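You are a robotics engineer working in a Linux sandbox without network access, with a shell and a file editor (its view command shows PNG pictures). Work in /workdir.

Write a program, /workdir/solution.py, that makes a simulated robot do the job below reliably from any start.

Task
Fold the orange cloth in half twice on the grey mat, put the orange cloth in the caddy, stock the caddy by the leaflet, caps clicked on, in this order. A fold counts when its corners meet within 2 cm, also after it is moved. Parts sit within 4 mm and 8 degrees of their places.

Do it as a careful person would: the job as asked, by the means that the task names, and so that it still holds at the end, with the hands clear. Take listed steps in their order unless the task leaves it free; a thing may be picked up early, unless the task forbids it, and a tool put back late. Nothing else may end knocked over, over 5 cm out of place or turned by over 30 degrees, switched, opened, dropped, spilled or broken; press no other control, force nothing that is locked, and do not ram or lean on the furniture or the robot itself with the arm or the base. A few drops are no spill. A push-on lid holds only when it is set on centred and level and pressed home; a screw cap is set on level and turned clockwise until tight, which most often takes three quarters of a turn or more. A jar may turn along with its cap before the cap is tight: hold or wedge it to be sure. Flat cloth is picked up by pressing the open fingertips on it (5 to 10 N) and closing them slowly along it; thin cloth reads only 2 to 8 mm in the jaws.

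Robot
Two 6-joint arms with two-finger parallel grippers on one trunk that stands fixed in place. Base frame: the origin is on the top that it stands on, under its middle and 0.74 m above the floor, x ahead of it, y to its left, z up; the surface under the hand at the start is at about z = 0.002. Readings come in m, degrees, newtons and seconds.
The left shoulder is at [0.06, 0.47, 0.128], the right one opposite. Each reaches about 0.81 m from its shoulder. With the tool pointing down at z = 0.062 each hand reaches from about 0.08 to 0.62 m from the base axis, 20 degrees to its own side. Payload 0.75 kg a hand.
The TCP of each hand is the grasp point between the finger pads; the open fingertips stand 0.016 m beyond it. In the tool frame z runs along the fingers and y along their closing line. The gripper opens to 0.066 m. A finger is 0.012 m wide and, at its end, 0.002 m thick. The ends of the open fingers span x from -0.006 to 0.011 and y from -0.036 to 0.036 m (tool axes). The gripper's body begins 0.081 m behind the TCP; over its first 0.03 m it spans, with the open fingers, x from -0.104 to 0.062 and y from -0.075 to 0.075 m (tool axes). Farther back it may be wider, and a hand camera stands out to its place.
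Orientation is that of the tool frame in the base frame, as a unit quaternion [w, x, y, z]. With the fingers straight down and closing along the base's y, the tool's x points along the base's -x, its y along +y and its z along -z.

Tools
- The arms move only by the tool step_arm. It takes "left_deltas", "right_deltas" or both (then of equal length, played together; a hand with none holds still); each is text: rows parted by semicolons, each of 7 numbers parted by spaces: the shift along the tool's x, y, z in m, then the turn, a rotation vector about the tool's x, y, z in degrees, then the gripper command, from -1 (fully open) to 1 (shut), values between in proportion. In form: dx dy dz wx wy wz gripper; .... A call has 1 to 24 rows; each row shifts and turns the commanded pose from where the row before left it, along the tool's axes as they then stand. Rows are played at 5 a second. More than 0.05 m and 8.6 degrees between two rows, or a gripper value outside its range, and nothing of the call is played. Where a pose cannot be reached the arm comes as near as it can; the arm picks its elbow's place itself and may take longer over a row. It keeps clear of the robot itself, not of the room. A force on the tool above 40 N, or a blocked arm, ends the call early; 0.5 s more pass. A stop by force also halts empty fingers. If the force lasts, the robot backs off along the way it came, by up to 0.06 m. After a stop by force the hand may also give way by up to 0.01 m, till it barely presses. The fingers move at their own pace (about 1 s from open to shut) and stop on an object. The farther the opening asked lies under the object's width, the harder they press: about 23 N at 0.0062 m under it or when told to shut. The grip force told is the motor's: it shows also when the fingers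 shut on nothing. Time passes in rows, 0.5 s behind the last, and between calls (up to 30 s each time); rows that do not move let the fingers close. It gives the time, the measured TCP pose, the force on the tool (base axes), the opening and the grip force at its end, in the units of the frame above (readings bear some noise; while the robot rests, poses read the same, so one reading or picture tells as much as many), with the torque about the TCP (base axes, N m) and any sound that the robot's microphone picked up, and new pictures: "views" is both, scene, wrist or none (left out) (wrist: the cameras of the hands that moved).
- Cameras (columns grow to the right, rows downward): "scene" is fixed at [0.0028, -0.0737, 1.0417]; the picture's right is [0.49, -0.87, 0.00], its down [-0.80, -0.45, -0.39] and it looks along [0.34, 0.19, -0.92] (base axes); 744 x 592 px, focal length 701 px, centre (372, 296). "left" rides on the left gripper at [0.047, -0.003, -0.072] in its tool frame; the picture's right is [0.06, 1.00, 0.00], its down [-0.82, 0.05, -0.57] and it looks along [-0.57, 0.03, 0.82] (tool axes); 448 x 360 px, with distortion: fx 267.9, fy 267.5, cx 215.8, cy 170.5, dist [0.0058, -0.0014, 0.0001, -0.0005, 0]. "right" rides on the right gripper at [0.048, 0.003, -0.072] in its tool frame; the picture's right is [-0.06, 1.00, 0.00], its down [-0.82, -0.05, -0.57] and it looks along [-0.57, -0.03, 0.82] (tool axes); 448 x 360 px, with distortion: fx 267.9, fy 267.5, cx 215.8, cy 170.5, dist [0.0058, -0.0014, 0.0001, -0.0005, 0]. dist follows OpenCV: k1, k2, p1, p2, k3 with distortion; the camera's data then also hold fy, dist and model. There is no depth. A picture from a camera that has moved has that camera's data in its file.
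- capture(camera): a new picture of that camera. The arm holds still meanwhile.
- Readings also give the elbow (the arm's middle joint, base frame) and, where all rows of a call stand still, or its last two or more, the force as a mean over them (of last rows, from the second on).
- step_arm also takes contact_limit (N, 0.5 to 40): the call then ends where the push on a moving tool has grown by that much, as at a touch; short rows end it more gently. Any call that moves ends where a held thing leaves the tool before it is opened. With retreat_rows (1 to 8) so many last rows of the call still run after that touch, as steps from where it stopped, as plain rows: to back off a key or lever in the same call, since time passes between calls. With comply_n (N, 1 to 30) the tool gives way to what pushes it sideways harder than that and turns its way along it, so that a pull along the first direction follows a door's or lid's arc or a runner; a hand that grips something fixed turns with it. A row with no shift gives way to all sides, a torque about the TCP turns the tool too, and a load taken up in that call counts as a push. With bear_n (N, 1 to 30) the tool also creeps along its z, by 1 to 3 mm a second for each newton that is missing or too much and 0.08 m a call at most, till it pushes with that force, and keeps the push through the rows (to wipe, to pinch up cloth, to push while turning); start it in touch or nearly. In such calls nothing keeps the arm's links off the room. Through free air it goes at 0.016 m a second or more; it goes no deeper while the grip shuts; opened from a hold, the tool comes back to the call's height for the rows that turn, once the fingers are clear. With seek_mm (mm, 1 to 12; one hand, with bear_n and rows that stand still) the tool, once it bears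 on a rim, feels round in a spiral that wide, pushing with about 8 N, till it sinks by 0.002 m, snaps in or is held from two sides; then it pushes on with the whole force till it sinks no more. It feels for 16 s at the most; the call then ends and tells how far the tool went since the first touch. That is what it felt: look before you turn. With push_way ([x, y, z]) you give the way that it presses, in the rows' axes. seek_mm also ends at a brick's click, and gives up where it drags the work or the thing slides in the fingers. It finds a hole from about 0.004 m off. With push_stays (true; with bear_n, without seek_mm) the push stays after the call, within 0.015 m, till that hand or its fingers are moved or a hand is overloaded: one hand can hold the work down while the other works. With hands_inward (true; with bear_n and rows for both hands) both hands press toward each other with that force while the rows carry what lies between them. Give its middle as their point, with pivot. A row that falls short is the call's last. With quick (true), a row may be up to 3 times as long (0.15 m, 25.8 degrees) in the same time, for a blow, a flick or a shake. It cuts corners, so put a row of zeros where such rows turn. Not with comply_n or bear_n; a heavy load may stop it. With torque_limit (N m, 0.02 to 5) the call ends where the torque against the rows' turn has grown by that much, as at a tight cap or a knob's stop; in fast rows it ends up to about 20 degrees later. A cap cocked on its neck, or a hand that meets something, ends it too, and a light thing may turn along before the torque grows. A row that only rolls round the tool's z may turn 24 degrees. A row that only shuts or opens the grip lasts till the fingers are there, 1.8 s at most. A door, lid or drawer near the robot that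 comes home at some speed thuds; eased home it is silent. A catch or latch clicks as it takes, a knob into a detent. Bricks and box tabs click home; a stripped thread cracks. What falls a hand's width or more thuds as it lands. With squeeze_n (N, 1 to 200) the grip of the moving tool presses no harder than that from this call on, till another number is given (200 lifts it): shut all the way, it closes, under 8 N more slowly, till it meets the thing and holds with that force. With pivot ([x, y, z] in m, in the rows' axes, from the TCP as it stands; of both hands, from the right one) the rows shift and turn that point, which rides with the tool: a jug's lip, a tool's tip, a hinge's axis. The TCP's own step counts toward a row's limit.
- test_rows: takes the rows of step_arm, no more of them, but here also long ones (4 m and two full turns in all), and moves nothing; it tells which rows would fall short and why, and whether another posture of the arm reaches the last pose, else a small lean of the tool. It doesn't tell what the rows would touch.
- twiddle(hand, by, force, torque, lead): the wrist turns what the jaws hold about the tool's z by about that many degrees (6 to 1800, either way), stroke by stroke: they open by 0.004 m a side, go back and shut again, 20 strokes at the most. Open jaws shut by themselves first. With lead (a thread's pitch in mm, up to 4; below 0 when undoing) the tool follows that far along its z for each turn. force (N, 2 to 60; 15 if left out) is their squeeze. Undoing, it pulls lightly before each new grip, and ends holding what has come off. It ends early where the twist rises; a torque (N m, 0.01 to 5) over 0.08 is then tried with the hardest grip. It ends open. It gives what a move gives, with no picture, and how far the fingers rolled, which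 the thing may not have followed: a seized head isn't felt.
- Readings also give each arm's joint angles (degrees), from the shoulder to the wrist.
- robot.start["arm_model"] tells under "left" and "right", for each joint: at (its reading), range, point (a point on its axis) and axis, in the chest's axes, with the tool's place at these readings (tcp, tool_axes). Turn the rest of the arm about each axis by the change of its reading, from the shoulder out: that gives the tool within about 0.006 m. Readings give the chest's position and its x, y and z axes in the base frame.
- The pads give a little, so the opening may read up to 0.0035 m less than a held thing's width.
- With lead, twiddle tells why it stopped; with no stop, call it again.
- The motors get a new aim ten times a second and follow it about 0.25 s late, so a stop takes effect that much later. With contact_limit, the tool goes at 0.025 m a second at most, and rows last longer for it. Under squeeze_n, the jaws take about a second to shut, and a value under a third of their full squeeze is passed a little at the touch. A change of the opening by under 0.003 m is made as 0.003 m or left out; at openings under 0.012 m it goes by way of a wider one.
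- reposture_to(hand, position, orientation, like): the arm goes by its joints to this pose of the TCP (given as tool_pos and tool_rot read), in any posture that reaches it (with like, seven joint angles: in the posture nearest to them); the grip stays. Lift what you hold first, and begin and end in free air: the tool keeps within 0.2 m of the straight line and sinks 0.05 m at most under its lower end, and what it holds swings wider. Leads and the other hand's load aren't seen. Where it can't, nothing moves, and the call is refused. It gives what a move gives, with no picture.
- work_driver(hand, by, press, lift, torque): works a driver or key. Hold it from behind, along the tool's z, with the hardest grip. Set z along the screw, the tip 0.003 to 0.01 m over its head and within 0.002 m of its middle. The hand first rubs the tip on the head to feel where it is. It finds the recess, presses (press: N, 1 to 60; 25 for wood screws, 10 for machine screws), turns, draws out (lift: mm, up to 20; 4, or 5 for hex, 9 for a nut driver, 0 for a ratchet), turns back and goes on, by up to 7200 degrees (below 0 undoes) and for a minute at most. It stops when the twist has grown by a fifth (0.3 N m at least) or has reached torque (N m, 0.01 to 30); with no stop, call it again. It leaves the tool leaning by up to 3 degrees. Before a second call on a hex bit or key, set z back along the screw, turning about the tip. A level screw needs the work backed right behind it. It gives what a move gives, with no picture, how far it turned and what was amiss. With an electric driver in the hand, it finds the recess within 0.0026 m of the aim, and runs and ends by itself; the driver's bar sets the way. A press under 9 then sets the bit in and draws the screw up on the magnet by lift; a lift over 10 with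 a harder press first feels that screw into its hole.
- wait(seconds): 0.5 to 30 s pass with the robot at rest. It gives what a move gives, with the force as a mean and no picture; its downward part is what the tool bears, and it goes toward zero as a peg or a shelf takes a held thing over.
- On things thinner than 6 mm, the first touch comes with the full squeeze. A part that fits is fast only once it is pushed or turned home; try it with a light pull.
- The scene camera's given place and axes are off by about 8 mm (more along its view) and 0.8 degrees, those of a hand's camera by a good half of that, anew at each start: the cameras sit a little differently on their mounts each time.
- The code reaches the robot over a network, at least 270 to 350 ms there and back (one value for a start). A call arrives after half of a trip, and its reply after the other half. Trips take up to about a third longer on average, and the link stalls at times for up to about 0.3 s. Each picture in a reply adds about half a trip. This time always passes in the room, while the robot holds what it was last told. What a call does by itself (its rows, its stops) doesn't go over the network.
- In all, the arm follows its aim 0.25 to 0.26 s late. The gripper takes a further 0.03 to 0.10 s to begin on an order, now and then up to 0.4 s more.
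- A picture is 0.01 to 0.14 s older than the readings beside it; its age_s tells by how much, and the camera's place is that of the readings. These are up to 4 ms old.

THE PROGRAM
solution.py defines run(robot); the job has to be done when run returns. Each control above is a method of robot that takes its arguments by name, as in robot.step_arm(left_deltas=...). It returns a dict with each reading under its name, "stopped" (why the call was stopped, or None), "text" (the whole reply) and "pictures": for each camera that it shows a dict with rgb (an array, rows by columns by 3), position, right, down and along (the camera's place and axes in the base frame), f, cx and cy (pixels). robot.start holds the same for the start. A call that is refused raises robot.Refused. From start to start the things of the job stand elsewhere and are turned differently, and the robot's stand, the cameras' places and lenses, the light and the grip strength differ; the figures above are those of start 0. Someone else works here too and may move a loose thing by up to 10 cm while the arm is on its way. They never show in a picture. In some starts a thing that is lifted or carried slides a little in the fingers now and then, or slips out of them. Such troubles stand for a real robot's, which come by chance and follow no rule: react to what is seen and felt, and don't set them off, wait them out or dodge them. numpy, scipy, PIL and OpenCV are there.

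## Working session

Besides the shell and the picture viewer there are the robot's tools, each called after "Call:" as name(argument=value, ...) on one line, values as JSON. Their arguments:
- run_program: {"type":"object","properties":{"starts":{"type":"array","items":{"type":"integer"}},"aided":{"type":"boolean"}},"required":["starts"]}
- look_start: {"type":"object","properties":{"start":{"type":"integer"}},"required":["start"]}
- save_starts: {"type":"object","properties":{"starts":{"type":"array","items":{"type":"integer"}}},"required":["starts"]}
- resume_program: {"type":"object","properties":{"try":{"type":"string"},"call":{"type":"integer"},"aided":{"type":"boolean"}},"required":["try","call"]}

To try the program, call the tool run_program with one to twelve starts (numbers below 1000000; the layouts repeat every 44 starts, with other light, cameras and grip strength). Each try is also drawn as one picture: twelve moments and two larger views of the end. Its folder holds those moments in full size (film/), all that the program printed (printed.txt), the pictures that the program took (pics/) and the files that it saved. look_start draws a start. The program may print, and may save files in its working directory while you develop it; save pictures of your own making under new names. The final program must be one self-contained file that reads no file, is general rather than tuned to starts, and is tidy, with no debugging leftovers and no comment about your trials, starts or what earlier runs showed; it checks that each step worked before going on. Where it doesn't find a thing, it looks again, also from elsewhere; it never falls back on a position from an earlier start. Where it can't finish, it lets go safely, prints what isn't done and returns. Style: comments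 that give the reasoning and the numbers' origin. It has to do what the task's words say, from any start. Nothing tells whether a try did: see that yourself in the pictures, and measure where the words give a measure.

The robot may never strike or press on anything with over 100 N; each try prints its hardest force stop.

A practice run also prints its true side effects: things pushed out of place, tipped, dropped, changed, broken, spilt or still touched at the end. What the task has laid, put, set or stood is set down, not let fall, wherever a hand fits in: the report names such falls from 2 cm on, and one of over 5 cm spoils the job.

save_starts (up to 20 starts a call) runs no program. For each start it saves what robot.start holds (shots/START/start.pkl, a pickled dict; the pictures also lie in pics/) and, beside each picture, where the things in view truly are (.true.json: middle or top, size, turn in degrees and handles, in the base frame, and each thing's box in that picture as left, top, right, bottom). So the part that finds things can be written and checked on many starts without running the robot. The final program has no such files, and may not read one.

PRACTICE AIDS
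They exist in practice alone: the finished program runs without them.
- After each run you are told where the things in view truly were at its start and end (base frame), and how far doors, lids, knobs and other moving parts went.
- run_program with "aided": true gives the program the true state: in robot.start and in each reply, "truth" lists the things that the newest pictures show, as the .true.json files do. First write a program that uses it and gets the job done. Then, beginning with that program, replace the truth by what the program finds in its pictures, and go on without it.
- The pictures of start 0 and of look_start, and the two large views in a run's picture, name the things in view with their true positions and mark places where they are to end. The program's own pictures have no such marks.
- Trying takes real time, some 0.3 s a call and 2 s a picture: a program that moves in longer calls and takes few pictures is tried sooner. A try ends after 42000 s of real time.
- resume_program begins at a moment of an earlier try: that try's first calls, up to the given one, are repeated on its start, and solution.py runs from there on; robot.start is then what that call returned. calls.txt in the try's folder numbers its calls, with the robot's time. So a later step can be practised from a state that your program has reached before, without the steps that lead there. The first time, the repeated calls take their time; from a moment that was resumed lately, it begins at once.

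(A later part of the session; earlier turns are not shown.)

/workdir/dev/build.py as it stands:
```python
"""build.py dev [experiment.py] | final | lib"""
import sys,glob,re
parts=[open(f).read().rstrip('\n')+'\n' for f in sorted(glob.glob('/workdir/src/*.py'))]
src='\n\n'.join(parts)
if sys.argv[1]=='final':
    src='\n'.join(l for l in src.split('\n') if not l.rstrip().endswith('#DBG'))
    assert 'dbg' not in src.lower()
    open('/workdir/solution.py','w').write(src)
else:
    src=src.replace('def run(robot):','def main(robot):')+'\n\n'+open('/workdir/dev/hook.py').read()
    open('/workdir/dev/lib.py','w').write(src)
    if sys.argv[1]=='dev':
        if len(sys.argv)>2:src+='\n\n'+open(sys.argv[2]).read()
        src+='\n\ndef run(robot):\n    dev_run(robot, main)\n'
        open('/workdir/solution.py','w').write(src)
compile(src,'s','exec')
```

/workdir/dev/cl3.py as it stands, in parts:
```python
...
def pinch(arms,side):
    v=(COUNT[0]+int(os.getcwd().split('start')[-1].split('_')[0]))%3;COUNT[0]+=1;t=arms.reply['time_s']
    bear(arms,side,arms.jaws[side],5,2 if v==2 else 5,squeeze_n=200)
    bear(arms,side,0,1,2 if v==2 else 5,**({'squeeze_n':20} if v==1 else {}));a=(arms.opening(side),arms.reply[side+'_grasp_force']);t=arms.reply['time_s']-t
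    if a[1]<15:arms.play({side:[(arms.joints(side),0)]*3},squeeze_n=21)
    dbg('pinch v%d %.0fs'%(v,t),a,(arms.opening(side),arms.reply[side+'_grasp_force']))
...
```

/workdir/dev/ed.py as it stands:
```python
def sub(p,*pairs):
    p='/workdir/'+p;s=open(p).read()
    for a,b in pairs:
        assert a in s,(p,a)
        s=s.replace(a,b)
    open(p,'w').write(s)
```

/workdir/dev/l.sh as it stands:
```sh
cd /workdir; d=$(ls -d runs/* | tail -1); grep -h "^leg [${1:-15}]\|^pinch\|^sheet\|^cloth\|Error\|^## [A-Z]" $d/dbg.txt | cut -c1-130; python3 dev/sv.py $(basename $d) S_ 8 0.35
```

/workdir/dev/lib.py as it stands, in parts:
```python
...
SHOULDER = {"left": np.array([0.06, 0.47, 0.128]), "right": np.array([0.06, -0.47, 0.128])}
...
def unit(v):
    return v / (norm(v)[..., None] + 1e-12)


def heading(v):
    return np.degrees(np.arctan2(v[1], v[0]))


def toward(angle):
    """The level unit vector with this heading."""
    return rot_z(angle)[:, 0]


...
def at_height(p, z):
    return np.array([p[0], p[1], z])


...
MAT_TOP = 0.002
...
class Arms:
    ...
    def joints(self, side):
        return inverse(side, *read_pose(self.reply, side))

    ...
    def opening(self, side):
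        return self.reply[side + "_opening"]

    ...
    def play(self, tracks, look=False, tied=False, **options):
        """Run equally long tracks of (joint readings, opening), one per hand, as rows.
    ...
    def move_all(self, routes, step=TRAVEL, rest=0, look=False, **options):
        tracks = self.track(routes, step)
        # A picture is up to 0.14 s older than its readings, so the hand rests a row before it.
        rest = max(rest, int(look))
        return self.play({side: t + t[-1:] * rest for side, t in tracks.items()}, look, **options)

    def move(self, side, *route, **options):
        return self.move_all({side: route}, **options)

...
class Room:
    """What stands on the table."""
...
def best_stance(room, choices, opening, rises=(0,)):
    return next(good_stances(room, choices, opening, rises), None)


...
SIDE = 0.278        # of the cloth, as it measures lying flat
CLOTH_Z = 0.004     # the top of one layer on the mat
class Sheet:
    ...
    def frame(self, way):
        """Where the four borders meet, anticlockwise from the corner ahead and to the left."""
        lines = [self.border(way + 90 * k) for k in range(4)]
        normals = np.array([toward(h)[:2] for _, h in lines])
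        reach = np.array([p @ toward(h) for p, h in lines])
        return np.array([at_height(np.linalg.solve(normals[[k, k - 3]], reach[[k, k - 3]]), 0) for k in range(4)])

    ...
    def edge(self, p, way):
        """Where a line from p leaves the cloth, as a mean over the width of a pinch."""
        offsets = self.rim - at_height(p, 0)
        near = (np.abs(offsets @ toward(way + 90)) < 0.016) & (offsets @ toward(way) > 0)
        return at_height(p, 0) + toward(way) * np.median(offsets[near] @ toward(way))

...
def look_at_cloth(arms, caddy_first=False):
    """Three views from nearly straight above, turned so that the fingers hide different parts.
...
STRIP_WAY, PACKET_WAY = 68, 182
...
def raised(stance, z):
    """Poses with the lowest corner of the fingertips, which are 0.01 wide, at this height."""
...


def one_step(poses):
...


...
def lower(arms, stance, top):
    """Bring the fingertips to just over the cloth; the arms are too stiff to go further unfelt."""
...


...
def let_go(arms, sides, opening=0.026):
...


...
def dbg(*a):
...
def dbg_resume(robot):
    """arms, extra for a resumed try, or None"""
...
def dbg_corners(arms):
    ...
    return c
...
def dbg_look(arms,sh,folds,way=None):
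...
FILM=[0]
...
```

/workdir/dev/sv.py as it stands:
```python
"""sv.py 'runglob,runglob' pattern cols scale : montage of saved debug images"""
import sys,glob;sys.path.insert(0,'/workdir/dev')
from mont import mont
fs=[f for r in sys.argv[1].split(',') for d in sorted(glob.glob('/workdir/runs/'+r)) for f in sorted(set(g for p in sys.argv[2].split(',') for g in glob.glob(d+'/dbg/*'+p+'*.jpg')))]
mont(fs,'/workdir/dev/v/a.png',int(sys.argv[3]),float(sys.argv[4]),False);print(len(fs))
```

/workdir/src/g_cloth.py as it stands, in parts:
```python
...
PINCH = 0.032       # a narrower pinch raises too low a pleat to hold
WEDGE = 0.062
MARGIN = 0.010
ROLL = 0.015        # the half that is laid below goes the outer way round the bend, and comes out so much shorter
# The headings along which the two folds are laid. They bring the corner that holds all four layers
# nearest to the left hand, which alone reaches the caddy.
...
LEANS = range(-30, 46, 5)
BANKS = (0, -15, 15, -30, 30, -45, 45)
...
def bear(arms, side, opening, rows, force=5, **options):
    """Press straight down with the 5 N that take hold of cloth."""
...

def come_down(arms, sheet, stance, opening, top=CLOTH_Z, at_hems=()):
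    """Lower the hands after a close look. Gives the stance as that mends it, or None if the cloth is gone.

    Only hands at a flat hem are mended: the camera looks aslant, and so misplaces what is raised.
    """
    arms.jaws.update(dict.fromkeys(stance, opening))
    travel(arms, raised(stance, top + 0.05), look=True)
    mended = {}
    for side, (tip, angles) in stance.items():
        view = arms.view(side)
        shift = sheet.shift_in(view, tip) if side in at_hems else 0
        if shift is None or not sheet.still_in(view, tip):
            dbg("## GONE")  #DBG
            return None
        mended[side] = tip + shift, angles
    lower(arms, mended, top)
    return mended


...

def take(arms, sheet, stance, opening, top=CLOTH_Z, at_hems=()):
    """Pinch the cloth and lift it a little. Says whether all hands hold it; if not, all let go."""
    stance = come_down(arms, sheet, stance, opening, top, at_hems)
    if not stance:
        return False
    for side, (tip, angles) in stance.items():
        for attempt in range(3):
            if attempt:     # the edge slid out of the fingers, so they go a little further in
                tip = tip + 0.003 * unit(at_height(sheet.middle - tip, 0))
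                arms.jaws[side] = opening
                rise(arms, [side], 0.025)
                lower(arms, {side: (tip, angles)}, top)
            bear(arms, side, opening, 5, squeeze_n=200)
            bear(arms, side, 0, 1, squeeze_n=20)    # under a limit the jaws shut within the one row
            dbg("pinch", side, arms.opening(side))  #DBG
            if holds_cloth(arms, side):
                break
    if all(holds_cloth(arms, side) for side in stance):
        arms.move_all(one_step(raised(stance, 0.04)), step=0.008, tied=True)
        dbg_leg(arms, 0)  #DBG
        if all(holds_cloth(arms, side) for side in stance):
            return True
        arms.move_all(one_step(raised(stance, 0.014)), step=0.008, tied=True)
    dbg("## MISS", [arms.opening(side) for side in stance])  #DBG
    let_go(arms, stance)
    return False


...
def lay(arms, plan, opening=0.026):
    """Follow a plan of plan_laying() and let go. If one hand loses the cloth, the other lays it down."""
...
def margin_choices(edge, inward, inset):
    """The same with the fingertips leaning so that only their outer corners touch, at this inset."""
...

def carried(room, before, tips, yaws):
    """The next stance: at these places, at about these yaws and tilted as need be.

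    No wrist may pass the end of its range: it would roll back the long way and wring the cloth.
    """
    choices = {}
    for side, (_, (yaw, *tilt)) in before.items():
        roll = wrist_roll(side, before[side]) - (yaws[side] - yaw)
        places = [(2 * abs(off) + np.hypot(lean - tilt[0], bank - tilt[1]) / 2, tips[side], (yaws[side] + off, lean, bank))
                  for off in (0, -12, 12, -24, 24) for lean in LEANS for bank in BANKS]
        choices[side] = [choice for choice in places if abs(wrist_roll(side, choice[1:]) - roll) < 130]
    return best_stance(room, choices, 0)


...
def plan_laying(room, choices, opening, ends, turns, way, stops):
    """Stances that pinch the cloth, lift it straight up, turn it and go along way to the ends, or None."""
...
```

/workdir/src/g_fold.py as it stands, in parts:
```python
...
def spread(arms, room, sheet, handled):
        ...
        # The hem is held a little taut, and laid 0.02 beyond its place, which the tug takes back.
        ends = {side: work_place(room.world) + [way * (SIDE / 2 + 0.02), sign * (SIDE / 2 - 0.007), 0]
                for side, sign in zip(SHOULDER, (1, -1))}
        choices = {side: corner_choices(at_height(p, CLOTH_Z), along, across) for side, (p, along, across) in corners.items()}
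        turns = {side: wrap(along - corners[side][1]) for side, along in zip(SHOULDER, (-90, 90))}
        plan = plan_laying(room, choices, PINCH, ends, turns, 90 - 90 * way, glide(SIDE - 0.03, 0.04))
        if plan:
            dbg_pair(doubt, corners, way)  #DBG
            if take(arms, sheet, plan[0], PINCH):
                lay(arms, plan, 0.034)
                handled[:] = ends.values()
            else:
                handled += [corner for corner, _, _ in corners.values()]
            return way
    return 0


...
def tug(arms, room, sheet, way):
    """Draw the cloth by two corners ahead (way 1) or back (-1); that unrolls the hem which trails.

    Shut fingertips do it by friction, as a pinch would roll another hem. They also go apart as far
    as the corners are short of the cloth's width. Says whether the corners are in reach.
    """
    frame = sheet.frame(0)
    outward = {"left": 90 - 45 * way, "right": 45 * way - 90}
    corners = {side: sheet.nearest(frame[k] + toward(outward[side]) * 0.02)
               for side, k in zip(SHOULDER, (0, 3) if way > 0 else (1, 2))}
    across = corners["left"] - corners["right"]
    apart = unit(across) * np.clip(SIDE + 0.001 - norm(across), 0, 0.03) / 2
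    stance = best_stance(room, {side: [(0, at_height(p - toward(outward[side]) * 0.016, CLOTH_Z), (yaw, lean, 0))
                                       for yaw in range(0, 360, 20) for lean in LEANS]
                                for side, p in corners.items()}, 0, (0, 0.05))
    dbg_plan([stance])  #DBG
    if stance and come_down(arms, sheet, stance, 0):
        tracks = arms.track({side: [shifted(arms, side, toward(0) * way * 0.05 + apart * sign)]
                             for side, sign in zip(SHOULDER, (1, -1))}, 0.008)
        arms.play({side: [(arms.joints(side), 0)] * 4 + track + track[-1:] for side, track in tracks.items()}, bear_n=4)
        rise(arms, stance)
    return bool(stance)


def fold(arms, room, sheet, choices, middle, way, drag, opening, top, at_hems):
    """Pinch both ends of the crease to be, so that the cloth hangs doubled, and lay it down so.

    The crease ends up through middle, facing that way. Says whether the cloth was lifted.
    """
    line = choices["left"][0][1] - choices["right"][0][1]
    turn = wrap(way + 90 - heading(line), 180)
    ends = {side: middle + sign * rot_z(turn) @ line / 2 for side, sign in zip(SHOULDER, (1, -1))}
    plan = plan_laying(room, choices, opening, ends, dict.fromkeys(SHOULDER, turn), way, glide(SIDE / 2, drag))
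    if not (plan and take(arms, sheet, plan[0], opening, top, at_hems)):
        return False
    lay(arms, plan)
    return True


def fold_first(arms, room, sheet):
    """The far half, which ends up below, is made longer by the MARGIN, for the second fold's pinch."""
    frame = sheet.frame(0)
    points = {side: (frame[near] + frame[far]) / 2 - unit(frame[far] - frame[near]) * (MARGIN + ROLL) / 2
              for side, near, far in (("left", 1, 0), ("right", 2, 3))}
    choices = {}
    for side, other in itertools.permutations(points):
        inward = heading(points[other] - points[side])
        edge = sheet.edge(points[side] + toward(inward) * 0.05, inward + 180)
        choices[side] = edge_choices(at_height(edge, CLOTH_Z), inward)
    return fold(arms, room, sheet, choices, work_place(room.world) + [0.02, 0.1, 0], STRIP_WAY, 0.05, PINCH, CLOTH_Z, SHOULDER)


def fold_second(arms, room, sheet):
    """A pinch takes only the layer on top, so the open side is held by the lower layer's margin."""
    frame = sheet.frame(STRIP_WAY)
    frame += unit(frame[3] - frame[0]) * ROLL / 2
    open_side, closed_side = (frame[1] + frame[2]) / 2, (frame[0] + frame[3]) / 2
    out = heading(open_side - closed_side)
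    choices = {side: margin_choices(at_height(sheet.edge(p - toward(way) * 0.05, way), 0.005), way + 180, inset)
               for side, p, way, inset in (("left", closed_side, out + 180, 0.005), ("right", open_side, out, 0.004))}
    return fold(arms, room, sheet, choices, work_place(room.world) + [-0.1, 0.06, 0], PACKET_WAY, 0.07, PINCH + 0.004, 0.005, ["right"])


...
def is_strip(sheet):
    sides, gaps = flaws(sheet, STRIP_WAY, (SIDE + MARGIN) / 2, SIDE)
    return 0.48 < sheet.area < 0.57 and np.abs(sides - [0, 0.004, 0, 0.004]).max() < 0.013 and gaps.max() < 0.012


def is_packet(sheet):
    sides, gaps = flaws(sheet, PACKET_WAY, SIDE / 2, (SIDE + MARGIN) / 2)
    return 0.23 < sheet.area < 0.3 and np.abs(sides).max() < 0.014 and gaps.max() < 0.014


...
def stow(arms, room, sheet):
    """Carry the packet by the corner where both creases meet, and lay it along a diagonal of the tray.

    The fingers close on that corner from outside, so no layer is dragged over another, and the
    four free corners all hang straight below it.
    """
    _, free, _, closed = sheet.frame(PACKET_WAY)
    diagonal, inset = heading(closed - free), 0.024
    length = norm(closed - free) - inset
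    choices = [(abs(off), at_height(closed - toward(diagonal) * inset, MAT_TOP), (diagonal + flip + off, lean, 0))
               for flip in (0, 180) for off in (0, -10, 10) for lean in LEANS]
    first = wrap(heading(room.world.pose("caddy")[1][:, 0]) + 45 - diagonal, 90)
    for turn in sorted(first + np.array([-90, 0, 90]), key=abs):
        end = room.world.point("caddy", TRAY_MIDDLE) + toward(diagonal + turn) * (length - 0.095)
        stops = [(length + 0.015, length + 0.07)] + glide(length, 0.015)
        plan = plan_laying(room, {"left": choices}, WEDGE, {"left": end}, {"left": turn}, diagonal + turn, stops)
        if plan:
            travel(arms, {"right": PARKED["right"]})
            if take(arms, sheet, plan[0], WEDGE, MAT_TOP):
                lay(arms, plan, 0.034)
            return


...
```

```bash
cd /workdir; grep -h "^cloth\|^leg\|^pinch" runs/036*/dbg.txt | cut -c1-170
python3 - <<'E'
import sys;sys.path.insert(0,'dev')
from ed import sub
sub('src/g_cloth.py',
("""MARGIN = 0.010
ROLL = 0.015        # the half that is laid below goes the outer way round the bend, and comes out so much shorter
""","BUNCH = 0.05\n"),
("""def carried(room""",'''def bunch_choices(edge, outward):
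    """Grips with one finger outside a hem, which sweeps all layers in; it is banked to reach the mat."""
    return [(0, edge - toward(outward) * (BUNCH / 2 - 0.004), (outward + 90 * flip, lean, 7 * flip))
            for flip in (1, -1) for lean in LEANS]


def carried(room'''),
("""    arms.jaws.update(dict.fromkeys(stance, opening))
    travel""","""    arms.jaws.update(openings)
    travel"""),
("def come_down(arms, sheet, stance, opening,","def come_down(arms, sheet, stance, openings,"),
("def take(arms, sheet, stance, opening,","def take(arms, sheet, stance, openings,"),
("stance = come_down(arms, sheet, stance, opening, top","stance = come_down(arms, sheet, stance, openings, top"),
("arms.jaws[side] = opening\n","arms.jaws[side] = openings[side]\n"),
("bear(arms, side, opening, 5, squeeze_n=200)\n","""bear(arms, side, openings[side], 5, squeeze_n=200)
            if STEPS and side == "right" and openings[side] > 0.04:  #DBG
                for o in STEPS: bear(arms, side, o, 1, 4)  #DBG
"""),
("BUNCH = 0.05\n","BUNCH = 0.05\nSTEPS = []  #DBG\n"),
)
sub('src/g_fold.py',
("if take(arms, sheet, plan[0], PINCH):\n                lay(arms, plan, 0.034)\n                handled","if take(arms, sheet, plan[0], dict.fromkeys(SHOULDER, PINCH)):\n                lay(arms, plan, 0.034)\n                handled"),
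("if take(arms, sheet, plan[0], PINCH):","if take(arms, sheet, plan[0], {side: PINCH}):"),
("come_down(arms, sheet, stance, 0)","come_down(arms, sheet, stance, dict.fromkeys(stance, 0))"),
("take(arms, sheet, plan[0], WEDGE, MAT_TOP)",'take(arms, sheet, plan[0], {"left": WEDGE}, MAT_TOP)'),
("middle, way, drag, opening, top, at_hems)","middle, way, drag, openings, top, at_hems)"),
("plan_laying(room, choices, opening, ends, dict","plan_laying(room, choices, max(openings.values()), ends, dict"),
("plan[0], opening, top, at_hems)","plan[0], openings, top, at_hems)"),
('''    """The far half, which ends up below, is made longer by the MARGIN, for the second fold's pinch."""\n''',""),
(" - unit(frame[far] - frame[near]) * (MARGIN + ROLL) / 2",""),
("STRIP_WAY, 0.05, PINCH, CLOTH_Z","STRIP_WAY, 0.05, dict.fromkeys(SHOULDER, PINCH), CLOTH_Z"),
("    frame += unit(frame[3] - frame[0]) * ROLL / 2\n",""),
("""    choices = {side: margin_choices(at_height(sheet.edge(p - toward(way) * 0.05, way), 0.005), way + 180, inset)
               for side, p, way, inset in (("left", closed_side, out + 180, 0.005), ("right", open_side, out, 0.004))}
""","""    closed_edge, hem = (at_height(sheet.edge(p - toward(way) * 0.05, way), 0.005)
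                        for p, way in ((closed_side, out + 180), (open_side, out)))
    choices = {"left": margin_choices(closed_edge, out, 0.007), "right": bunch_choices(hem, out)}
"""),
("0.07, PINCH + 0.004, 0.005",'0.07, {"left": PINCH + 0.004, "right": BUNCH}, 0.005'),
("STRIP_WAY, (SIDE + MARGIN) / 2, SIDE","STRIP_WAY, SIDE / 2 + 0.003, SIDE"),
("SIDE / 2, (SIDE + MARGIN) / 2)","SIDE / 2, SIDE / 2)"),
)
E
cat > dev/x21.py <<'E'
def main(robot):
    arms,e=dbg_resume(robot);room=Room(arms.world);FILM[0]=1
    sh=look_at_cloth(arms);dbg_corners(arms)
    fold_second(arms,room,sh);sh=look_at_cloth(arms);dbg_look(arms,sh,2)
E
python3 dev/build.py dev dev/x21.py
```

```text
cloth [[458, -193, 5], [456, -185, 4], [198, -81, 3], [199, -90, 4]] 0.51 0.018 sides [279   8 278   9] diag [283 274]
pinch 0.0031
leg 0 [[425, -203, 3], [430, -190, 4], [192, -95, 3], [195, -108, 3]] [[299, 361, 257], [333, -124, 36]]
leg 1 [[320, -173, 20], [330, -167, 15], [292, -150, 16], [288, -151, 24]] [[299, 361, 257], [333, -125, 115]]
pinch 0.0031
```

Call:
resume_program(try="031_start4", call=95, aided=true)

```text
start 4: the program ran to its end; ended at 374 s after 26 calls; force stops 0; side effects: none; picture: runs/038_start4/film.png
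truly, at the start (base frame, m): orange cloth middle [0.421, -0.167, 0.018], its own corners [[0.313, -0.2, 0.003], [0.39, -0.211, 0.003], [0.505, -0.234, 0.003], [0.436, -0.023, 0.004]], 40% lying open; grey mat top [0.375, -0.145, 0.002], turned -90.0 degrees; caddy top [0.446, 0.2, 0.004], turned -90.0 degrees; white spray bottle middle [0.431, 0.341, 0.048], turned -5.0 degrees; red air blower middle [0.281, 0.462, 0.059], turned -89.0 degrees; yellow swab tube middle [0.182, 0.332, 0.039], turned 141.0 degrees; green putty pot middle [0.23, 0.213, 0.022], turned 122.0 degrees; blue bottle cap middle [0.486, 0.443, 0.015], turned 138.0 degrees; black tube cap middle [0.367, 0.422, 0.009], turned -102.0 degrees; green pot lid middle [0.192, 0.132, 0.008], turned 8.0 degrees; teal cleaning caddy middle [0.415, 0.2, 0.017], turned -90.0 degrees; leaflet middle [0.644, 0.285, 0.133], turned -90.0 degrees
truly, at the end (base frame, m): orange cloth middle [0.313, -0.037, 0.01], its own corners [[0.35, -0.151, 0.007], [0.415, 0.036, 0.015], [0.361, 0.003, 0.003], [0.339, -0.146, 0.003]], 34% lying open; grey mat top [0.375, -0.145, 0.002], turned -90.0 degrees; caddy top [0.446, 0.2, 0.004], turned -90.0 degrees; white spray bottle middle [0.431, 0.341, 0.048], turned -5.0 degrees; red air blower middle [0.281, 0.462, 0.059], turned -89.0 degrees; yellow swab tube middle [0.182, 0.332, 0.039], turned 141.0 degrees; green putty pot middle [0.23, 0.213, 0.022], turned 122.0 degrees; blue bottle cap middle [0.486, 0.443, 0.015], turned 138.0 degrees; black tube cap middle [0.367, 0.422, 0.009], turned -102.0 degrees; green pot lid middle [0.192, 0.132, 0.008], turned 8.0 degrees; teal cleaning caddy middle [0.415, 0.2, 0.017], turned -90.0 degrees; leaflet middle [0.644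, 0.285, 0.133], turned -90.0 degrees; yellow data lead middle [0.33, -0.453, 0.002]; red data lead middle [0.233, -0.453, 0.002]; blue data lead middle [0.427, -0.453, 0.002]
```

```bash
cd /workdir; bash dev/l.sh 012345
```

```text
cloth [[458, -193, 5], [456, -185, 4], [198, -81, 3], [199, -90, 4]] 0.51 0.018 sides [279   8 278   9] diag [283 274]
pinch left 0.0048
pinch right 0.002
leg 0 [[441, -181, 6], [439, -182, 6], [192, -76, 3], [200, -79, 5]] [[375, -20, 38], [329, -124, 35]]
leg 1 [[326, -169, 50], [401, -86, 5], [290, -44, 3], [300, -143, 45]] [[374, -21, 154], [330, -124, 154]]
leg 2 [[473, -147, 46], [440, -46, 5], [361, 3, 3], [441, -132, 39]] [[459, -1, 157], [462, -112, 153]]
leg 3 [[390, -148, 3], [440, -46, 5], [361, 3, 3], [378, -135, 3]] [[365, -4, 105], [368, -116, 104]]
leg 4 [[359, -149, 7], [420, 32, 22], [361, 3, 3], [347, -144, 3]] [[263, -8, 30], [265, -121, 26]]
leg 5 [[350, -151, 7], [414, 36, 19], [361, 3, 3], [339, -146, 3]] [[253, -8, 15], [254, -121, 10]]
cloth [[363, -149, 7], [427, 38, 15], [373, 5, 3], [352, -144, 3]] 0.34 0.04 sides [ 13 198  64 151] diag [154 198]
sheet packet 0.358 [120, 175, 168, 177] [4, 2, 1, 39] MIS 198 unseen 0
7
```

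View /workdir/dev/v/a.png

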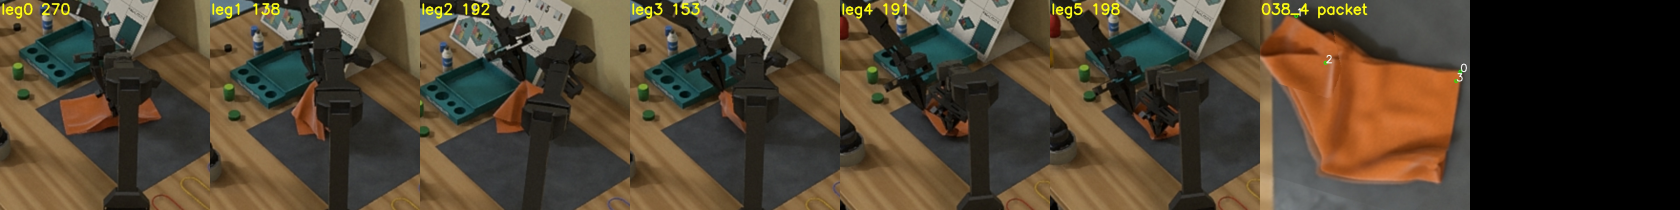

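```bash
cd /workdir; cat dev/x18.py; for r in 032 033 034 035; do echo $r; grep -h "^pinch\|^leg 1" runs/$r*/dbg.txt | cut -c1-120; done; grep -n "bear_n" runs/036*/dbg.txt runs/038*/dbg.txt | cut -c1-200
```

```text
def second(arms,room,sheet):
    frame=sheet.frame(STRIP_WAY);o,c=(frame[1]+frame[2])/2,(frame[0]+frame[3])/2;out=heading(o-c)
    eo=at_height(sheet.edge(o-toward(out)*.05,out),.005);ec=at_height(sheet.edge(c+toward(out)*.05,out+180),.005)
    ch={'left':margin_choices(ec,out,.005),'right':[(0,eo-toward(out)*.009,(out+f,0,0)) for f in FLIPS]}
    line=ch['left'][0][1]-ch['right'][0][1];turn=wrap(PACKET_WAY+90-heading(line),180);mid=work_place(room.world)+[-.1,.06,0]
    ends={s:mid+g*rot_z(turn)@line/2 for s,g in zip(SHOULDER,(1,-1))}
    plan=plan_laying(room,ch,OP,ends,dict.fromkeys(SHOULDER,turn),PACKET_WAY,glide(SIDE/2,.07))
    tip,(yaw,_,_)=plan[0]['right'];sg=1 if abs(wrap(yaw-out))<90 else -1
    st={'right':(eo-toward(out)*(INSET-.005*np.cos(np.radians(LEAN))),(yaw,sg*LEAN,0))}
    st=come_down(arms,sheet,st,OP,.004,['right'])
    bear(arms,'right',OP,5,squeeze_n=200);bear(arms,'right',0,1,squeeze_n=20);dbg('pinch',arms.opening('right'))
    arms.move('right',tip_pose(at_height(st['right'][0],.014),st['right'][1]),tied=True)
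    arms.move('right',tip_pose(at_height(st['right'][0],.014),(yaw,0,0)),tied=True,look=True);dbg('pinch',arms.opening('right'))
    im=cv2.resize(np.ascontiguousarray(arms.view('right').rgb[0:240,100:340,::-1]),(600,600));dbg_img('S_t',im)
    L={'left':plan[0]['left']};arms.jaws['left']=OP;arms.move('left',aloft('left',raised(L,.05)['left']),raised(L,.05)['left']);lower(arms,L,.005)
    bear(arms,'left',OP,5,squeeze_n=200);bear(arms,'left',0,1,squeeze_n=20);dbg('pinch',arms.opening('left'))
    arms.move_all(one_step(raised(plan[0],.04)),step=.008,tied=True)
    lay(arms,plan)
def main(robot):
    arms,e=dbg_resume(robot);room=Room(arms.world);FILM[0]=1
    sh=look_at_cloth(arms);dbg_corners(arms);second(arms,room,sh);sh=look_at_cloth(arms);dbg_look(arms,sh,2)
OP=.04;LEAN=35;INSET=.0045;FLIPS=(0,)
032
pinch left 0.0
pinch left 0.002
pinch right 0.002
leg 1 [[319, -153, 28], [394, -104, 5], [295, -41, 3], [300, -139, 28]] [[374, -21, 148], [326, -137, 155]]
033
034
pinch 0.002
pinch 0.002
pinch 0.0
leg 1 [[282, -171, 47], [442, -187, 5], [185, -81, 3], [310, -166, 44]] [[378, -18, 144], [327, -136, 149]]
035
pinch left 0.0024
pinch right 0.002
pinch left 0.0031
pinch right 0.0024
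leg 1 [[341, -125, 32], [329, -161, 40], [316, -160, 13], [314, -127, 18]] [[384, -21, 153], [333, -145, 153]]
runs/036_start4/dbg.txt:12:  7  329 r n5 [ 0.3333 -0.1215  0.0061] e [ 0.3  0.6 -3.3  0.1 -0.  -0. ] F [0.2, -0.4, 12.4] op 0.0561 1.4 {'bear_n': 4, 'push_way': [-0.003, -0.1223, 0.9925], 'squeeze_n':
runs/036_start4/dbg.txt:13:  9  331 r n1 [ 0.3326 -0.1238  0.0048] e [-0.6 -2.3 -1.2 -0.4  0.3 -0.3] F [-0.6, -2.5, 3.8] op 0.0405 1.2 {'bear_n': 4, 'push_way': [-0.0031, -0.1242, 0.9923]} 
runs/036_start4/dbg.txt:14: 11  334 r n1 [ 0.3332 -0.1224  0.0043] e [ 0.5  1.3 -0.5  0.5 -0.5  0.2] F [-0.5, -2.6, 9.9] op 0.0262 1.3 {'bear_n': 4, 'push_way': [-0.0058, -0.1155, 0.9933]} 
runs/036_start4/dbg.txt:15: 13  337 r n1 [ 0.3336 -0.1206  0.0039] e [ 0.3  1.7 -0.4  0.2 -0.1 -0.1] F [-0.4, -1.6, 8.0] op 0.0031 20.1 {'bear_n': 4, 'push_way': [-0.0015, -0.1264, 0.992], 'squeeze_n'
runs/038_start4/dbg.txt:18:  7  333 l n5 [ 0.3789 -0.0204  0.0088] e [ 0.6 -0.7 -1.3 -0.1  0.1  0. ] F [-2.7, 4.8, 8.2] op 0.0343 0.1 {'bear_n': 5, 'push_way': [0.5702, -0.0055, 0.8215], 'squeeze_n': 
runs/038_start4/dbg.txt:19:  8  336 l n1 [ 0.377  -0.0228  0.0092] e [-1.9 -2.3  0.3 -0.3  0.3  0.5] F [1.3, -0.1, 6.9] op 0.0048 18.7 {'bear_n': 5, 'push_way': [0.5718, -0.0041, 0.8204], 'squeeze_n':
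runs/038_start4/dbg.txt:21:  9  338 r n5 [ 0.3327 -0.1263  0.0055] e [ 0.4  0.4 -2.1 -0.  -0.  -0. ] F [-2.1, -2.1, 10.6] op 0.0507 2.0 {'bear_n': 5, 'push_way': [0.0067, -0.122, 0.9925], 'squeeze_n':
runs/038_start4/dbg.txt:22: 10  340 r n1 [ 0.334  -0.1257  0.0041] e [ 1.2  0.5 -1.4  0.4 -0.2 -0. ] F [-0.5, -3.0, 14.5] op 0.002 30.0 {'bear_n': 5, 'push_way': [0.0069, -0.122, 0.9925], 'squeeze_n':
```

```bash
cd /workdir; cat > dev/x22.py <<'E'
def main(robot):
    arms,e=dbg_resume(robot);room=Room(arms.world);S='right'
    sh=look_at_cloth(arms);q=sh.frame(STRIP_WAY);out=heading(q[1]+q[2]-q[0]-q[3])
    for u,op,N,rows in((.15,.032,10,12),(.85,.05,10,16),(.38,.032,20,12),(.62,.04,2,12)):
        p=q[1]+(q[2]-q[1])*u;edge=sh.edge(p-toward(out)*.05,out)
        ch=[(0,at_height(edge-toward(out)*.022,.003),(out+f,0,0)) for f in(0,180)]
        st=best_stance(room,{S:ch},op,(0,.05));arms.jaws[S]=op;arms.move(S,raised(st,.05)[S]);lower(arms,st,.005)
        j=arms.joints(S);arms.play({S:[(j,op)]*6+[(j,o) for o in np.linspace(op,0,rows)]},bear_n=N,squeeze_n=200);bear(arms,S,0,1,N,squeeze_n=20)
        a=arms.opening(S);arms.move_all(one_step(raised(st,.02)),step=.008,tied=True);dbg('pinch',op,N,a,arms.opening(S));arms.move_all(one_step(raised(st,.008)),step=.008,tied=True);let_go(arms,[S],op)
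    sh=look_at_cloth(arms);dbg_look(arms,sh,1)
E
python3 dev/build.py dev dev/x22.py
```

```text
(no output)
```

Call:
resume_program(try="031_start4", call=95, aided=true)

```text
start 4: the program ran to its end; ended at 449 s after 48 calls; force stops 0; side effects: none; picture: runs/039_start4/film.png
truly, at the start (base frame, m): orange cloth middle [0.421, -0.167, 0.018], its own corners [[0.313, -0.2, 0.003], [0.39, -0.211, 0.003], [0.505, -0.234, 0.003], [0.436, -0.023, 0.004]], 40% lying open; grey mat top [0.375, -0.145, 0.002], turned -90.0 degrees; caddy top [0.446, 0.2, 0.004], turned -90.0 degrees; white spray bottle middle [0.431, 0.341, 0.048], turned -5.0 degrees; red air blower middle [0.281, 0.462, 0.059], turned -89.0 degrees; yellow swab tube middle [0.182, 0.332, 0.039], turned 141.0 degrees; green putty pot middle [0.23, 0.213, 0.022], turned 122.0 degrees; blue bottle cap middle [0.486, 0.443, 0.015], turned 138.0 degrees; black tube cap middle [0.367, 0.422, 0.009], turned -102.0 degrees; green pot lid middle [0.192, 0.132, 0.008], turned 8.0 degrees; teal cleaning caddy middle [0.415, 0.2, 0.017], turned -90.0 degrees; leaflet middle [0.644, 0.285, 0.133], turned -90.0 degrees
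truly, at the end (base frame, m): orange cloth middle [0.333, -0.09, 0.006], its own corners [[0.397, -0.21, 0.004], [0.442, -0.187, 0.005], [0.187, -0.083, 0.003], [0.192, -0.114, 0.003]], 52% lying open; grey mat top [0.375, -0.145, 0.002], turned -90.0 degrees; caddy top [0.446, 0.2, 0.004], turned -90.0 degrees; white spray bottle middle [0.431, 0.341, 0.048], turned -5.0 degrees; red air blower middle [0.281, 0.462, 0.059], turned -89.0 degrees; yellow swab tube middle [0.182, 0.332, 0.039], turned 141.0 degrees; green putty pot middle [0.23, 0.213, 0.022], turned 122.0 degrees; blue bottle cap middle [0.486, 0.443, 0.015], turned 138.0 degrees; black tube cap middle [0.367, 0.422, 0.009], turned -102.0 degrees; green pot lid middle [0.192, 0.132, 0.008], turned 8.0 degrees; teal cleaning caddy middle [0.415, 0.2, 0.017], turned -90.0 degrees; leaflet middle [0.644, 0.285, 0.133], turned -90.0 degrees; yellow data lead middle [0.33, -0.453, 0.002]; red data lead middle [0.233, -0.453, 0.002]; blue data lead middle [0.427, -0.453, 0.002]
```

```bash
cd /workdir; bash dev/l.sh 012345
```

```text
pinch 0.032 10 0.002 0.002
pinch 0.05 10 0.0027 0.0027
pinch 0.032 20 0.002 0.002
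pinch 0.04 2 0.0068 0.0071
cloth [[411, -208, 4], [456, -185, 5], [200, -83, 3], [205, -114, 3]] 0.52 0.023 sides [226  51 275  31] diag [245 260]
sheet strip 0.536 [150, 280, 153, 278] [5, 18, 29, 7] MIS 50 unseen 0
1
```

```bash
cd /workdir; sed -i 's/for u,op,N,rows in(.*):$/for u,op,N,rows in((.88,.04,2,12),(.12,.04,1,12),(.5,.032,2,10)):/' dev/x22.py; python3 dev/build.py dev dev/x22.py; grep "bear_n" runs/039*/dbg.txt | cut -c1-150
```

```text
  7  338 r n18 [ 0.2373 -0.0817  0.0048] e [-2.8  3.3 -4.8  0.6 -0.4  0.5] F [-2.0, -1.3, 12.1] op 0.002 16.6 {'bear_n': 10, 'squeeze_n': 200} 
  8  339 r n1 [ 0.2373 -0.0817  0.0048] e [0. 0. 0. 0. 0. 0.] F [-1.3, -1.0, 11.9] op 0.002 20.3 {'bear_n': 10, 'push_way': [0.0108, 0.0014, 0.9999], 
 18  367 r n22 [ 0.4276 -0.1581  0.0044] e [ 0.9  2.  -4.8  0.4 -0.6  0.1] F [-1.1, -2.5, 11.3] op 0.0031 9.3 {'bear_n': 10, 'squeeze_n': 200} 
 19  368 r n1 [ 0.4276 -0.1581  0.0044] e [ 0.   0.  -0.   0.   0.  -0.3] F [-2.2, -2.2, 11.4] op 0.0027 20.4 {'bear_n': 10, 'push_way': [-0.0104, -0.
 29  396 r n18 [ 0.3013 -0.1055  0.0046] e [ 0.9  5.1 -4.1  1.4 -1.   0.2] F [-2.7, -1.3, 21.3] op 0.0041 10.1 {'bear_n': 20, 'squeeze_n': 200} 
 30  397 r n1 [ 0.3022 -0.1062  0.0044] e [ 0.9 -0.7 -0.1 -0.1 -0.1 -0.1] F [-1.5, -1.0, 23.4] op 0.002 20.4 {'bear_n': 20, 'push_way': [0.0302, 0.005
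 40  426 r n18 [ 0.3638 -0.1349  0.0045] e [-2.3  0.9 -4.8 -0.  -0.1  0.2] F [1.4, 1.2, 5.1] op 0.0061 26.0 {'bear_n': 2, 'squeeze_n': 200} 
 41  427 r n1 [ 0.3639 -0.135   0.0044] e [ 0.1 -0.1 -0.1 -0.  -0.   0.2] F [1.3, 1.7, 3.9] op 0.0068 22.4 {'bear_n': 2, 'push_way': [-0.0017, -0.0054
```

Call:
resume_program(try="031_start4", call=95, aided=true)

```text
start 4: the program ran to its end; ended at 409 s after 37 calls; force stops 0; side effects: none; picture: runs/040_start4/film.png
truly, at the start (base frame, m): orange cloth middle [0.421, -0.167, 0.018], its own corners [[0.313, -0.2, 0.003], [0.39, -0.211, 0.003], [0.505, -0.234, 0.003], [0.436, -0.023, 0.004]], 40% lying open; grey mat top [0.375, -0.145, 0.002], turned -90.0 degrees; caddy top [0.446, 0.2, 0.004], turned -90.0 degrees; white spray bottle middle [0.431, 0.341, 0.048], turned -5.0 degrees; red air blower middle [0.281, 0.462, 0.059], turned -89.0 degrees; yellow swab tube middle [0.182, 0.332, 0.039], turned 141.0 degrees; green putty pot middle [0.23, 0.213, 0.022], turned 122.0 degrees; blue bottle cap middle [0.486, 0.443, 0.015], turned 138.0 degrees; black tube cap middle [0.367, 0.422, 0.009], turned -102.0 degrees; green pot lid middle [0.192, 0.132, 0.008], turned 8.0 degrees; teal cleaning caddy middle [0.415, 0.2, 0.017], turned -90.0 degrees; leaflet middle [0.644, 0.285, 0.133], turned -90.0 degrees
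truly, at the end (base frame, m): orange cloth middle [0.332, -0.091, 0.006], its own corners [[0.395, -0.218, 0.003], [0.442, -0.187, 0.005], [0.185, -0.081, 0.003], [0.186, -0.115, 0.009]], 53% lying open; grey mat top [0.375, -0.145, 0.002], turned -90.0 degrees; caddy top [0.446, 0.2, 0.004], turned -90.0 degrees; white spray bottle middle [0.431, 0.341, 0.048], turned -5.0 degrees; red air blower middle [0.281, 0.462, 0.059], turned -89.0 degrees; yellow swab tube middle [0.182, 0.332, 0.039], turned 141.0 degrees; green putty pot middle [0.23, 0.213, 0.022], turned 122.0 degrees; blue bottle cap middle [0.486, 0.443, 0.015], turned 138.0 degrees; black tube cap middle [0.367, 0.422, 0.009], turned -102.0 degrees; green pot lid middle [0.192, 0.132, 0.008], turned 8.0 degrees; teal cleaning caddy middle [0.415, 0.2, 0.017], turned -90.0 degrees; leaflet middle [0.644, 0.285, 0.133], turned -90.0 degrees; yellow data lead middle [0.33, -0.453, 0.002]; red data lead middle [0.233, -0.453, 0.002]; blue data lead middle [0.427, -0.453, 0.002]
```

```bash
cd /workdir; bash dev/l.sh 012345; grep "bear_n" runs/040*/dbg.txt | cut -c1-150
```

```text
pinch 0.04 2 0.0024 0.0024
pinch 0.04 1 0.002 0.002
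pinch 0.032 2 0.0017 0.0017
cloth [[409, -216, 3], [456, -185, 5], [198, -81, 3], [199, -115, 9]] 0.53 0.024 sides [233  56 278  35] diag [251 266]
sheet strip 0.540 [144, 283, 159, 279] [11, 13, 31, 0] MIS 56 unseen 0
1
  7  335 r n18 [ 0.4339 -0.1624  0.0048] e [ 0.1  0.8 -4.7  0.1 -0.2  0.1] F [2.1, 1.2, 4.5] op 0.002 33.0 {'bear_n': 2, 'squeeze_n': 200} 
  8  337 r n1 [ 0.4339 -0.1624  0.0048] e [0. 0. 0. 0. 0. 0.] F [1.5, 1.4, 4.6] op 0.0024 20.6 {'bear_n': 2, 'push_way': [0.0009, -0.0014, 1.0], 'sque
 18  361 r n18 [ 0.2346 -0.0832  0.0045] e [ 2.9 -1.2 -4.9  0.1 -0.1 -0.6] F [0.6, 0.5, 4.5] op 0.002 33.6 {'bear_n': 1, 'squeeze_n': 200} 
 19  363 r n1 [ 0.2345 -0.0832  0.0045] e [-0.1  0.   0.   0.   0.1 -0. ] F [0.8, 2.5, 5.0] op 0.002 20.2 {'bear_n': 1, 'push_way': [0.0016, -0.0002, 
 29  385 r n16 [ 0.333  -0.1235  0.0044] e [ 0.1 -0.2 -4.   0.1 -0.2  0.1] F [2.1, 2.9, 3.9] op 0.0017 26.9 {'bear_n': 2, 'squeeze_n': 200} 
 30  387 r n1 [ 0.333  -0.1235  0.0044] e [0. 0. 0. 0. 0. 0.] F [1.3, 3.0, 4.9] op 0.0017 19.5 {'bear_n': 2, 'push_way': [-0.0023, -0.0064, 1.0], 'squ
```

```bash
cd /workdir; sed -i 's/^BUNCH = 0.05$/BUNCH = 0.056/; s/^STEPS = \[\]/STEPS = [0.04, 0.026]/' src/g_cloth.py; python3 dev/build.py dev dev/x21.py
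```

```text
(no output)
```

Call:
resume_program(try="031_start4", call=95, aided=true)

```text
start 4: the program ran to its end; ended at 384 s after 32 calls; force stops 0; side effects: none; picture: runs/041_start4/film.png
truly, at the start (base frame, m): orange cloth middle [0.421, -0.167, 0.018], its own corners [[0.313, -0.2, 0.003], [0.39, -0.211, 0.003], [0.505, -0.234, 0.003], [0.436, -0.023, 0.004]], 40% lying open; grey mat top [0.375, -0.145, 0.002], turned -90.0 degrees; caddy top [0.446, 0.2, 0.004], turned -90.0 degrees; white spray bottle middle [0.431, 0.341, 0.048], turned -5.0 degrees; red air blower middle [0.281, 0.462, 0.059], turned -89.0 degrees; yellow swab tube middle [0.182, 0.332, 0.039], turned 141.0 degrees; green putty pot middle [0.23, 0.213, 0.022], turned 122.0 degrees; blue bottle cap middle [0.486, 0.443, 0.015], turned 138.0 degrees; black tube cap middle [0.367, 0.422, 0.009], turned -102.0 degrees; green pot lid middle [0.192, 0.132, 0.008], turned 8.0 degrees; teal cleaning caddy middle [0.415, 0.2, 0.017], turned -90.0 degrees; leaflet middle [0.644, 0.285, 0.133], turned -90.0 degrees
truly, at the end (base frame, m): orange cloth middle [0.285, -0.075, 0.008], its own corners [[0.364, -0.138, 0.005], [0.372, -0.13, 0.006], [0.316, -0.158, 0.006], [0.297, -0.164, 0.003]], 30% lying open; grey mat top [0.375, -0.145, 0.002], turned -90.0 degrees; caddy top [0.446, 0.2, 0.004], turned -90.0 degrees; white spray bottle middle [0.431, 0.341, 0.048], turned -5.0 degrees; red air blower middle [0.281, 0.462, 0.059], turned -89.0 degrees; yellow swab tube middle [0.182, 0.332, 0.039], turned 141.0 degrees; green putty pot middle [0.23, 0.213, 0.022], turned 122.0 degrees; blue bottle cap middle [0.486, 0.443, 0.015], turned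 138.0 degrees; black tube cap middle [0.367, 0.422, 0.009], turned -102.0 degrees; green pot lid middle [0.192, 0.132, 0.008], turned 8.0 degrees; teal cleaning caddy middle [0.415, 0.2, 0.017], turned -90.0 degrees; leaflet middle [0.644, 0.285, 0.133], turned -90.0 degrees; yellow data lead middle [0.33, -0.453, 0.002]; red data lead middle [0.233, -0.453, 0.002]; blue data lead middle [0.427, -0.453, 0.002]
```

```bash
cd /workdir; bash dev/l.sh 012345; grep "bear_n" runs/041*/dbg.txt | cut -c1-150
```

```text
cloth [[458, -193, 5], [456, -185, 4], [198, -81, 3], [199, -90, 4]] 0.51 0.018 sides [279   8 278   9] diag [283 274]
pinch left 0.002
pinch right 0.0037
leg 0 [[430, -184, 7], [434, -181, 6], [196, -82, 3], [203, -89, 4]] [[368, -25, 39], [331, -120, 37]]
leg 1 [[324, -161, 44], [326, -151, 34], [285, -159, 64], [279, -155, 77]] [[368, -26, 156], [332, -121, 155]]
leg 2 [[475, -138, 39], [472, -129, 32], [436, -153, 52], [428, -152, 64]] [[455, -7, 157], [459, -108, 153]]
leg 3 [[408, -143, 3], [415, -132, 4], [355, -154, 10], [341, -156, 21]] [[362, -9, 107], [363, -112, 105]]
leg 4 [[371, -140, 6], [381, -131, 5], [324, -157, 5], [306, -163, 4]] [[261, -12, 31], [263, -115, 29]]
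leg 5 [[362, -138, 6], [371, -130, 6], [315, -158, 5], [297, -164, 3]] [[250, -11, 17], [251, -114, 14]]
cloth [[377, -136, 5], [385, -128, 6], [329, -157, 6], [310, -163, 3]] 0.3 0.028 sides [72 11 63 20] diag [52 82]
sheet packet 0.310 [180, 146, 140, 156] [24, 7, 6, 0] MIS 82 unseen 0
7
 10  339 l n5 [ 0.3764 -0.0221  0.0067] e [ 1.  -0.7 -3.4 -0.3 -0.1  0.4] F [1.8, -0.2, 12.6] op 0.0343 0.0 {'bear_n': 5, 'push_way': [-0.3394, -0.009
 11  341 l n1 [ 0.3741 -0.0241  0.0068] e [-2.3 -1.9  0.1 -0.4 -0.1 -0.5] F [2.4, -4.1, 5.2] op 0.002 20.6 {'bear_n': 5, 'push_way': [-0.3426, -0.005,
 12  343 r n5 [ 0.3325 -0.1208  0.0078] e [-0.2  0.7 -2.8 -0.1 -0.3  0.4] F [-3.5, -0.5, 13.7] op 0.0564 1.8 {'bear_n': 5, 'push_way': [-0.3393, 0.120
 13  344 r n1 [ 0.3315 -0.1239  0.0065] e [-0.9 -3.  -1.3 -0.4  0.4 -0.1] F [-2.6, -4.5, 4.0] op 0.0398 1.0 {'bear_n': 4, 'push_way': [-0.3448, 0.1221
 14  346 r n1 [ 0.3315 -0.124   0.0057] e [-0.   0.  -0.8 -0.   0.  -0.6] F [-3.1, -4.1, 4.9] op 0.0262 0.4 {'bear_n': 4, 'push_way': [-0.3415, 0.1136
 15  348 r n1 [ 0.3344 -0.1199  0.0057] e [ 2.7  3.9 -0.1  0.8 -0.8  0.5] F [-1.8, -1.1, 9.5] op 0.0037 20.6 {'bear_n': 5, 'push_way': [-0.341, 0.1131
```

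```bash
cd /workdir; python3 dev/sv.py 041_start4 S_ 4 0.6; grep "^plan" runs/041*/dbg.txt
```

```text
7
plan [{'l': [376, -22, 67, -20, 0], 'r': [333, -122, 157, -20, -7]}, {'l': [376, -22, 67, -30, -15], 'r': [333, -122, 157, 0, 0]}, {'l': [460, -3, 92, -30, -15], 'r': [464, -112, -178, -5, -15]}, {'l': [365, -7, 92, -30, -15], 'r': [369, -115, -178, 0, 0]}, {'l': [263, -10, 92, -30, -15], 'r': [267, -119, -178, 0, 0]}, {'l': [251, -11, 92, -30, -15], 'r': [255, -119, -178, 0, 0]}]
```

View /workdir/dev/v/a.png

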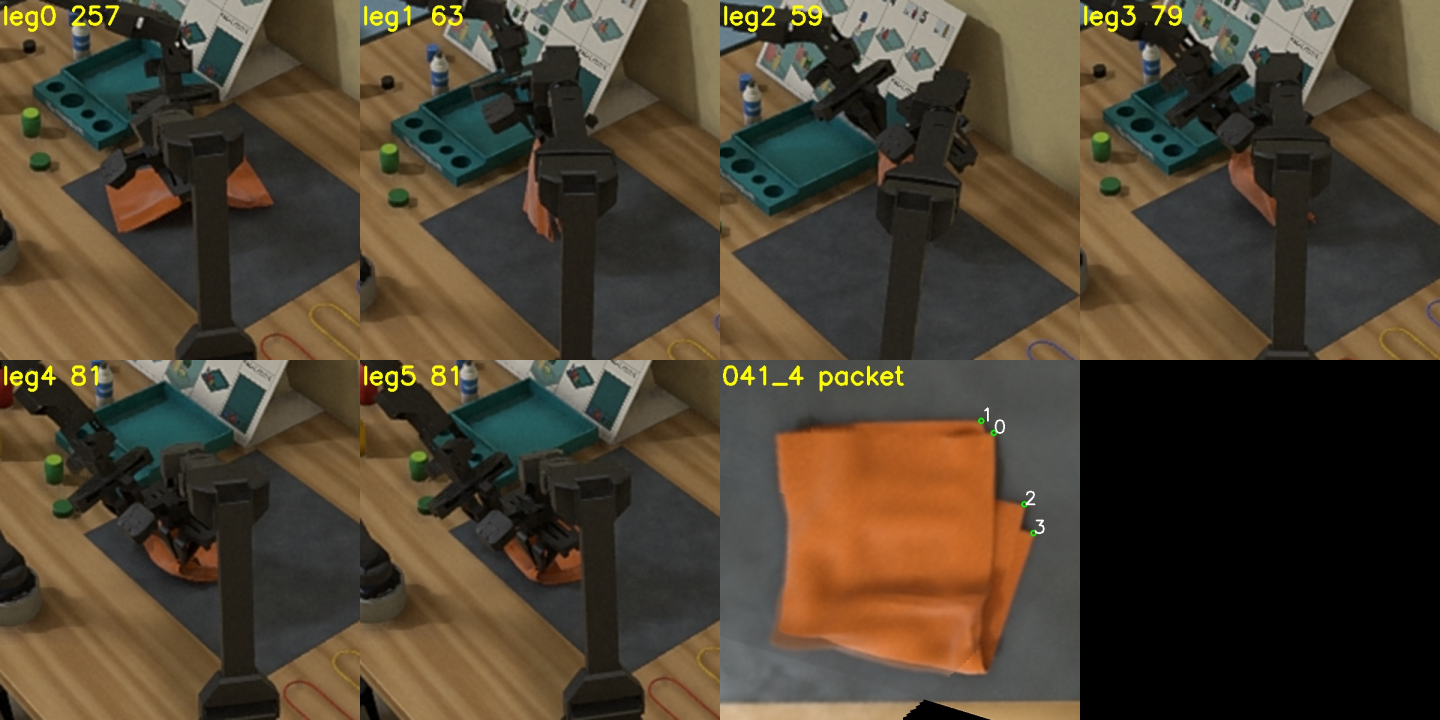

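```bash
cd /workdir; python3 - <<'E'
import sys;sys.path.insert(0,'dev')
from ed import sub
sub('src/g_cloth.py',
("bank - tilt[1]) / 2,","bank - tilt[1]) * KEEP[0],"),
("for bank in BANKS]","for bank in {tilt[1], *BANKS}]"),
("BUNCH = 0.056\n","BUNCH = 0.056\nKEEP = [0.5]  #DBG\n"),
("""lean, 7 * flip))
            for flip in (1, -1) for lean in LEANS]""","""0, 7 * flip))
            for flip in (1, -1)]"""),
)
E
sed -i 's/FILM\[0\]=1$/FILM[0]=1;KEEP[0]=3/' dev/x21.py; python3 dev/build.py dev dev/x21.py
```

```text
(no output)
```

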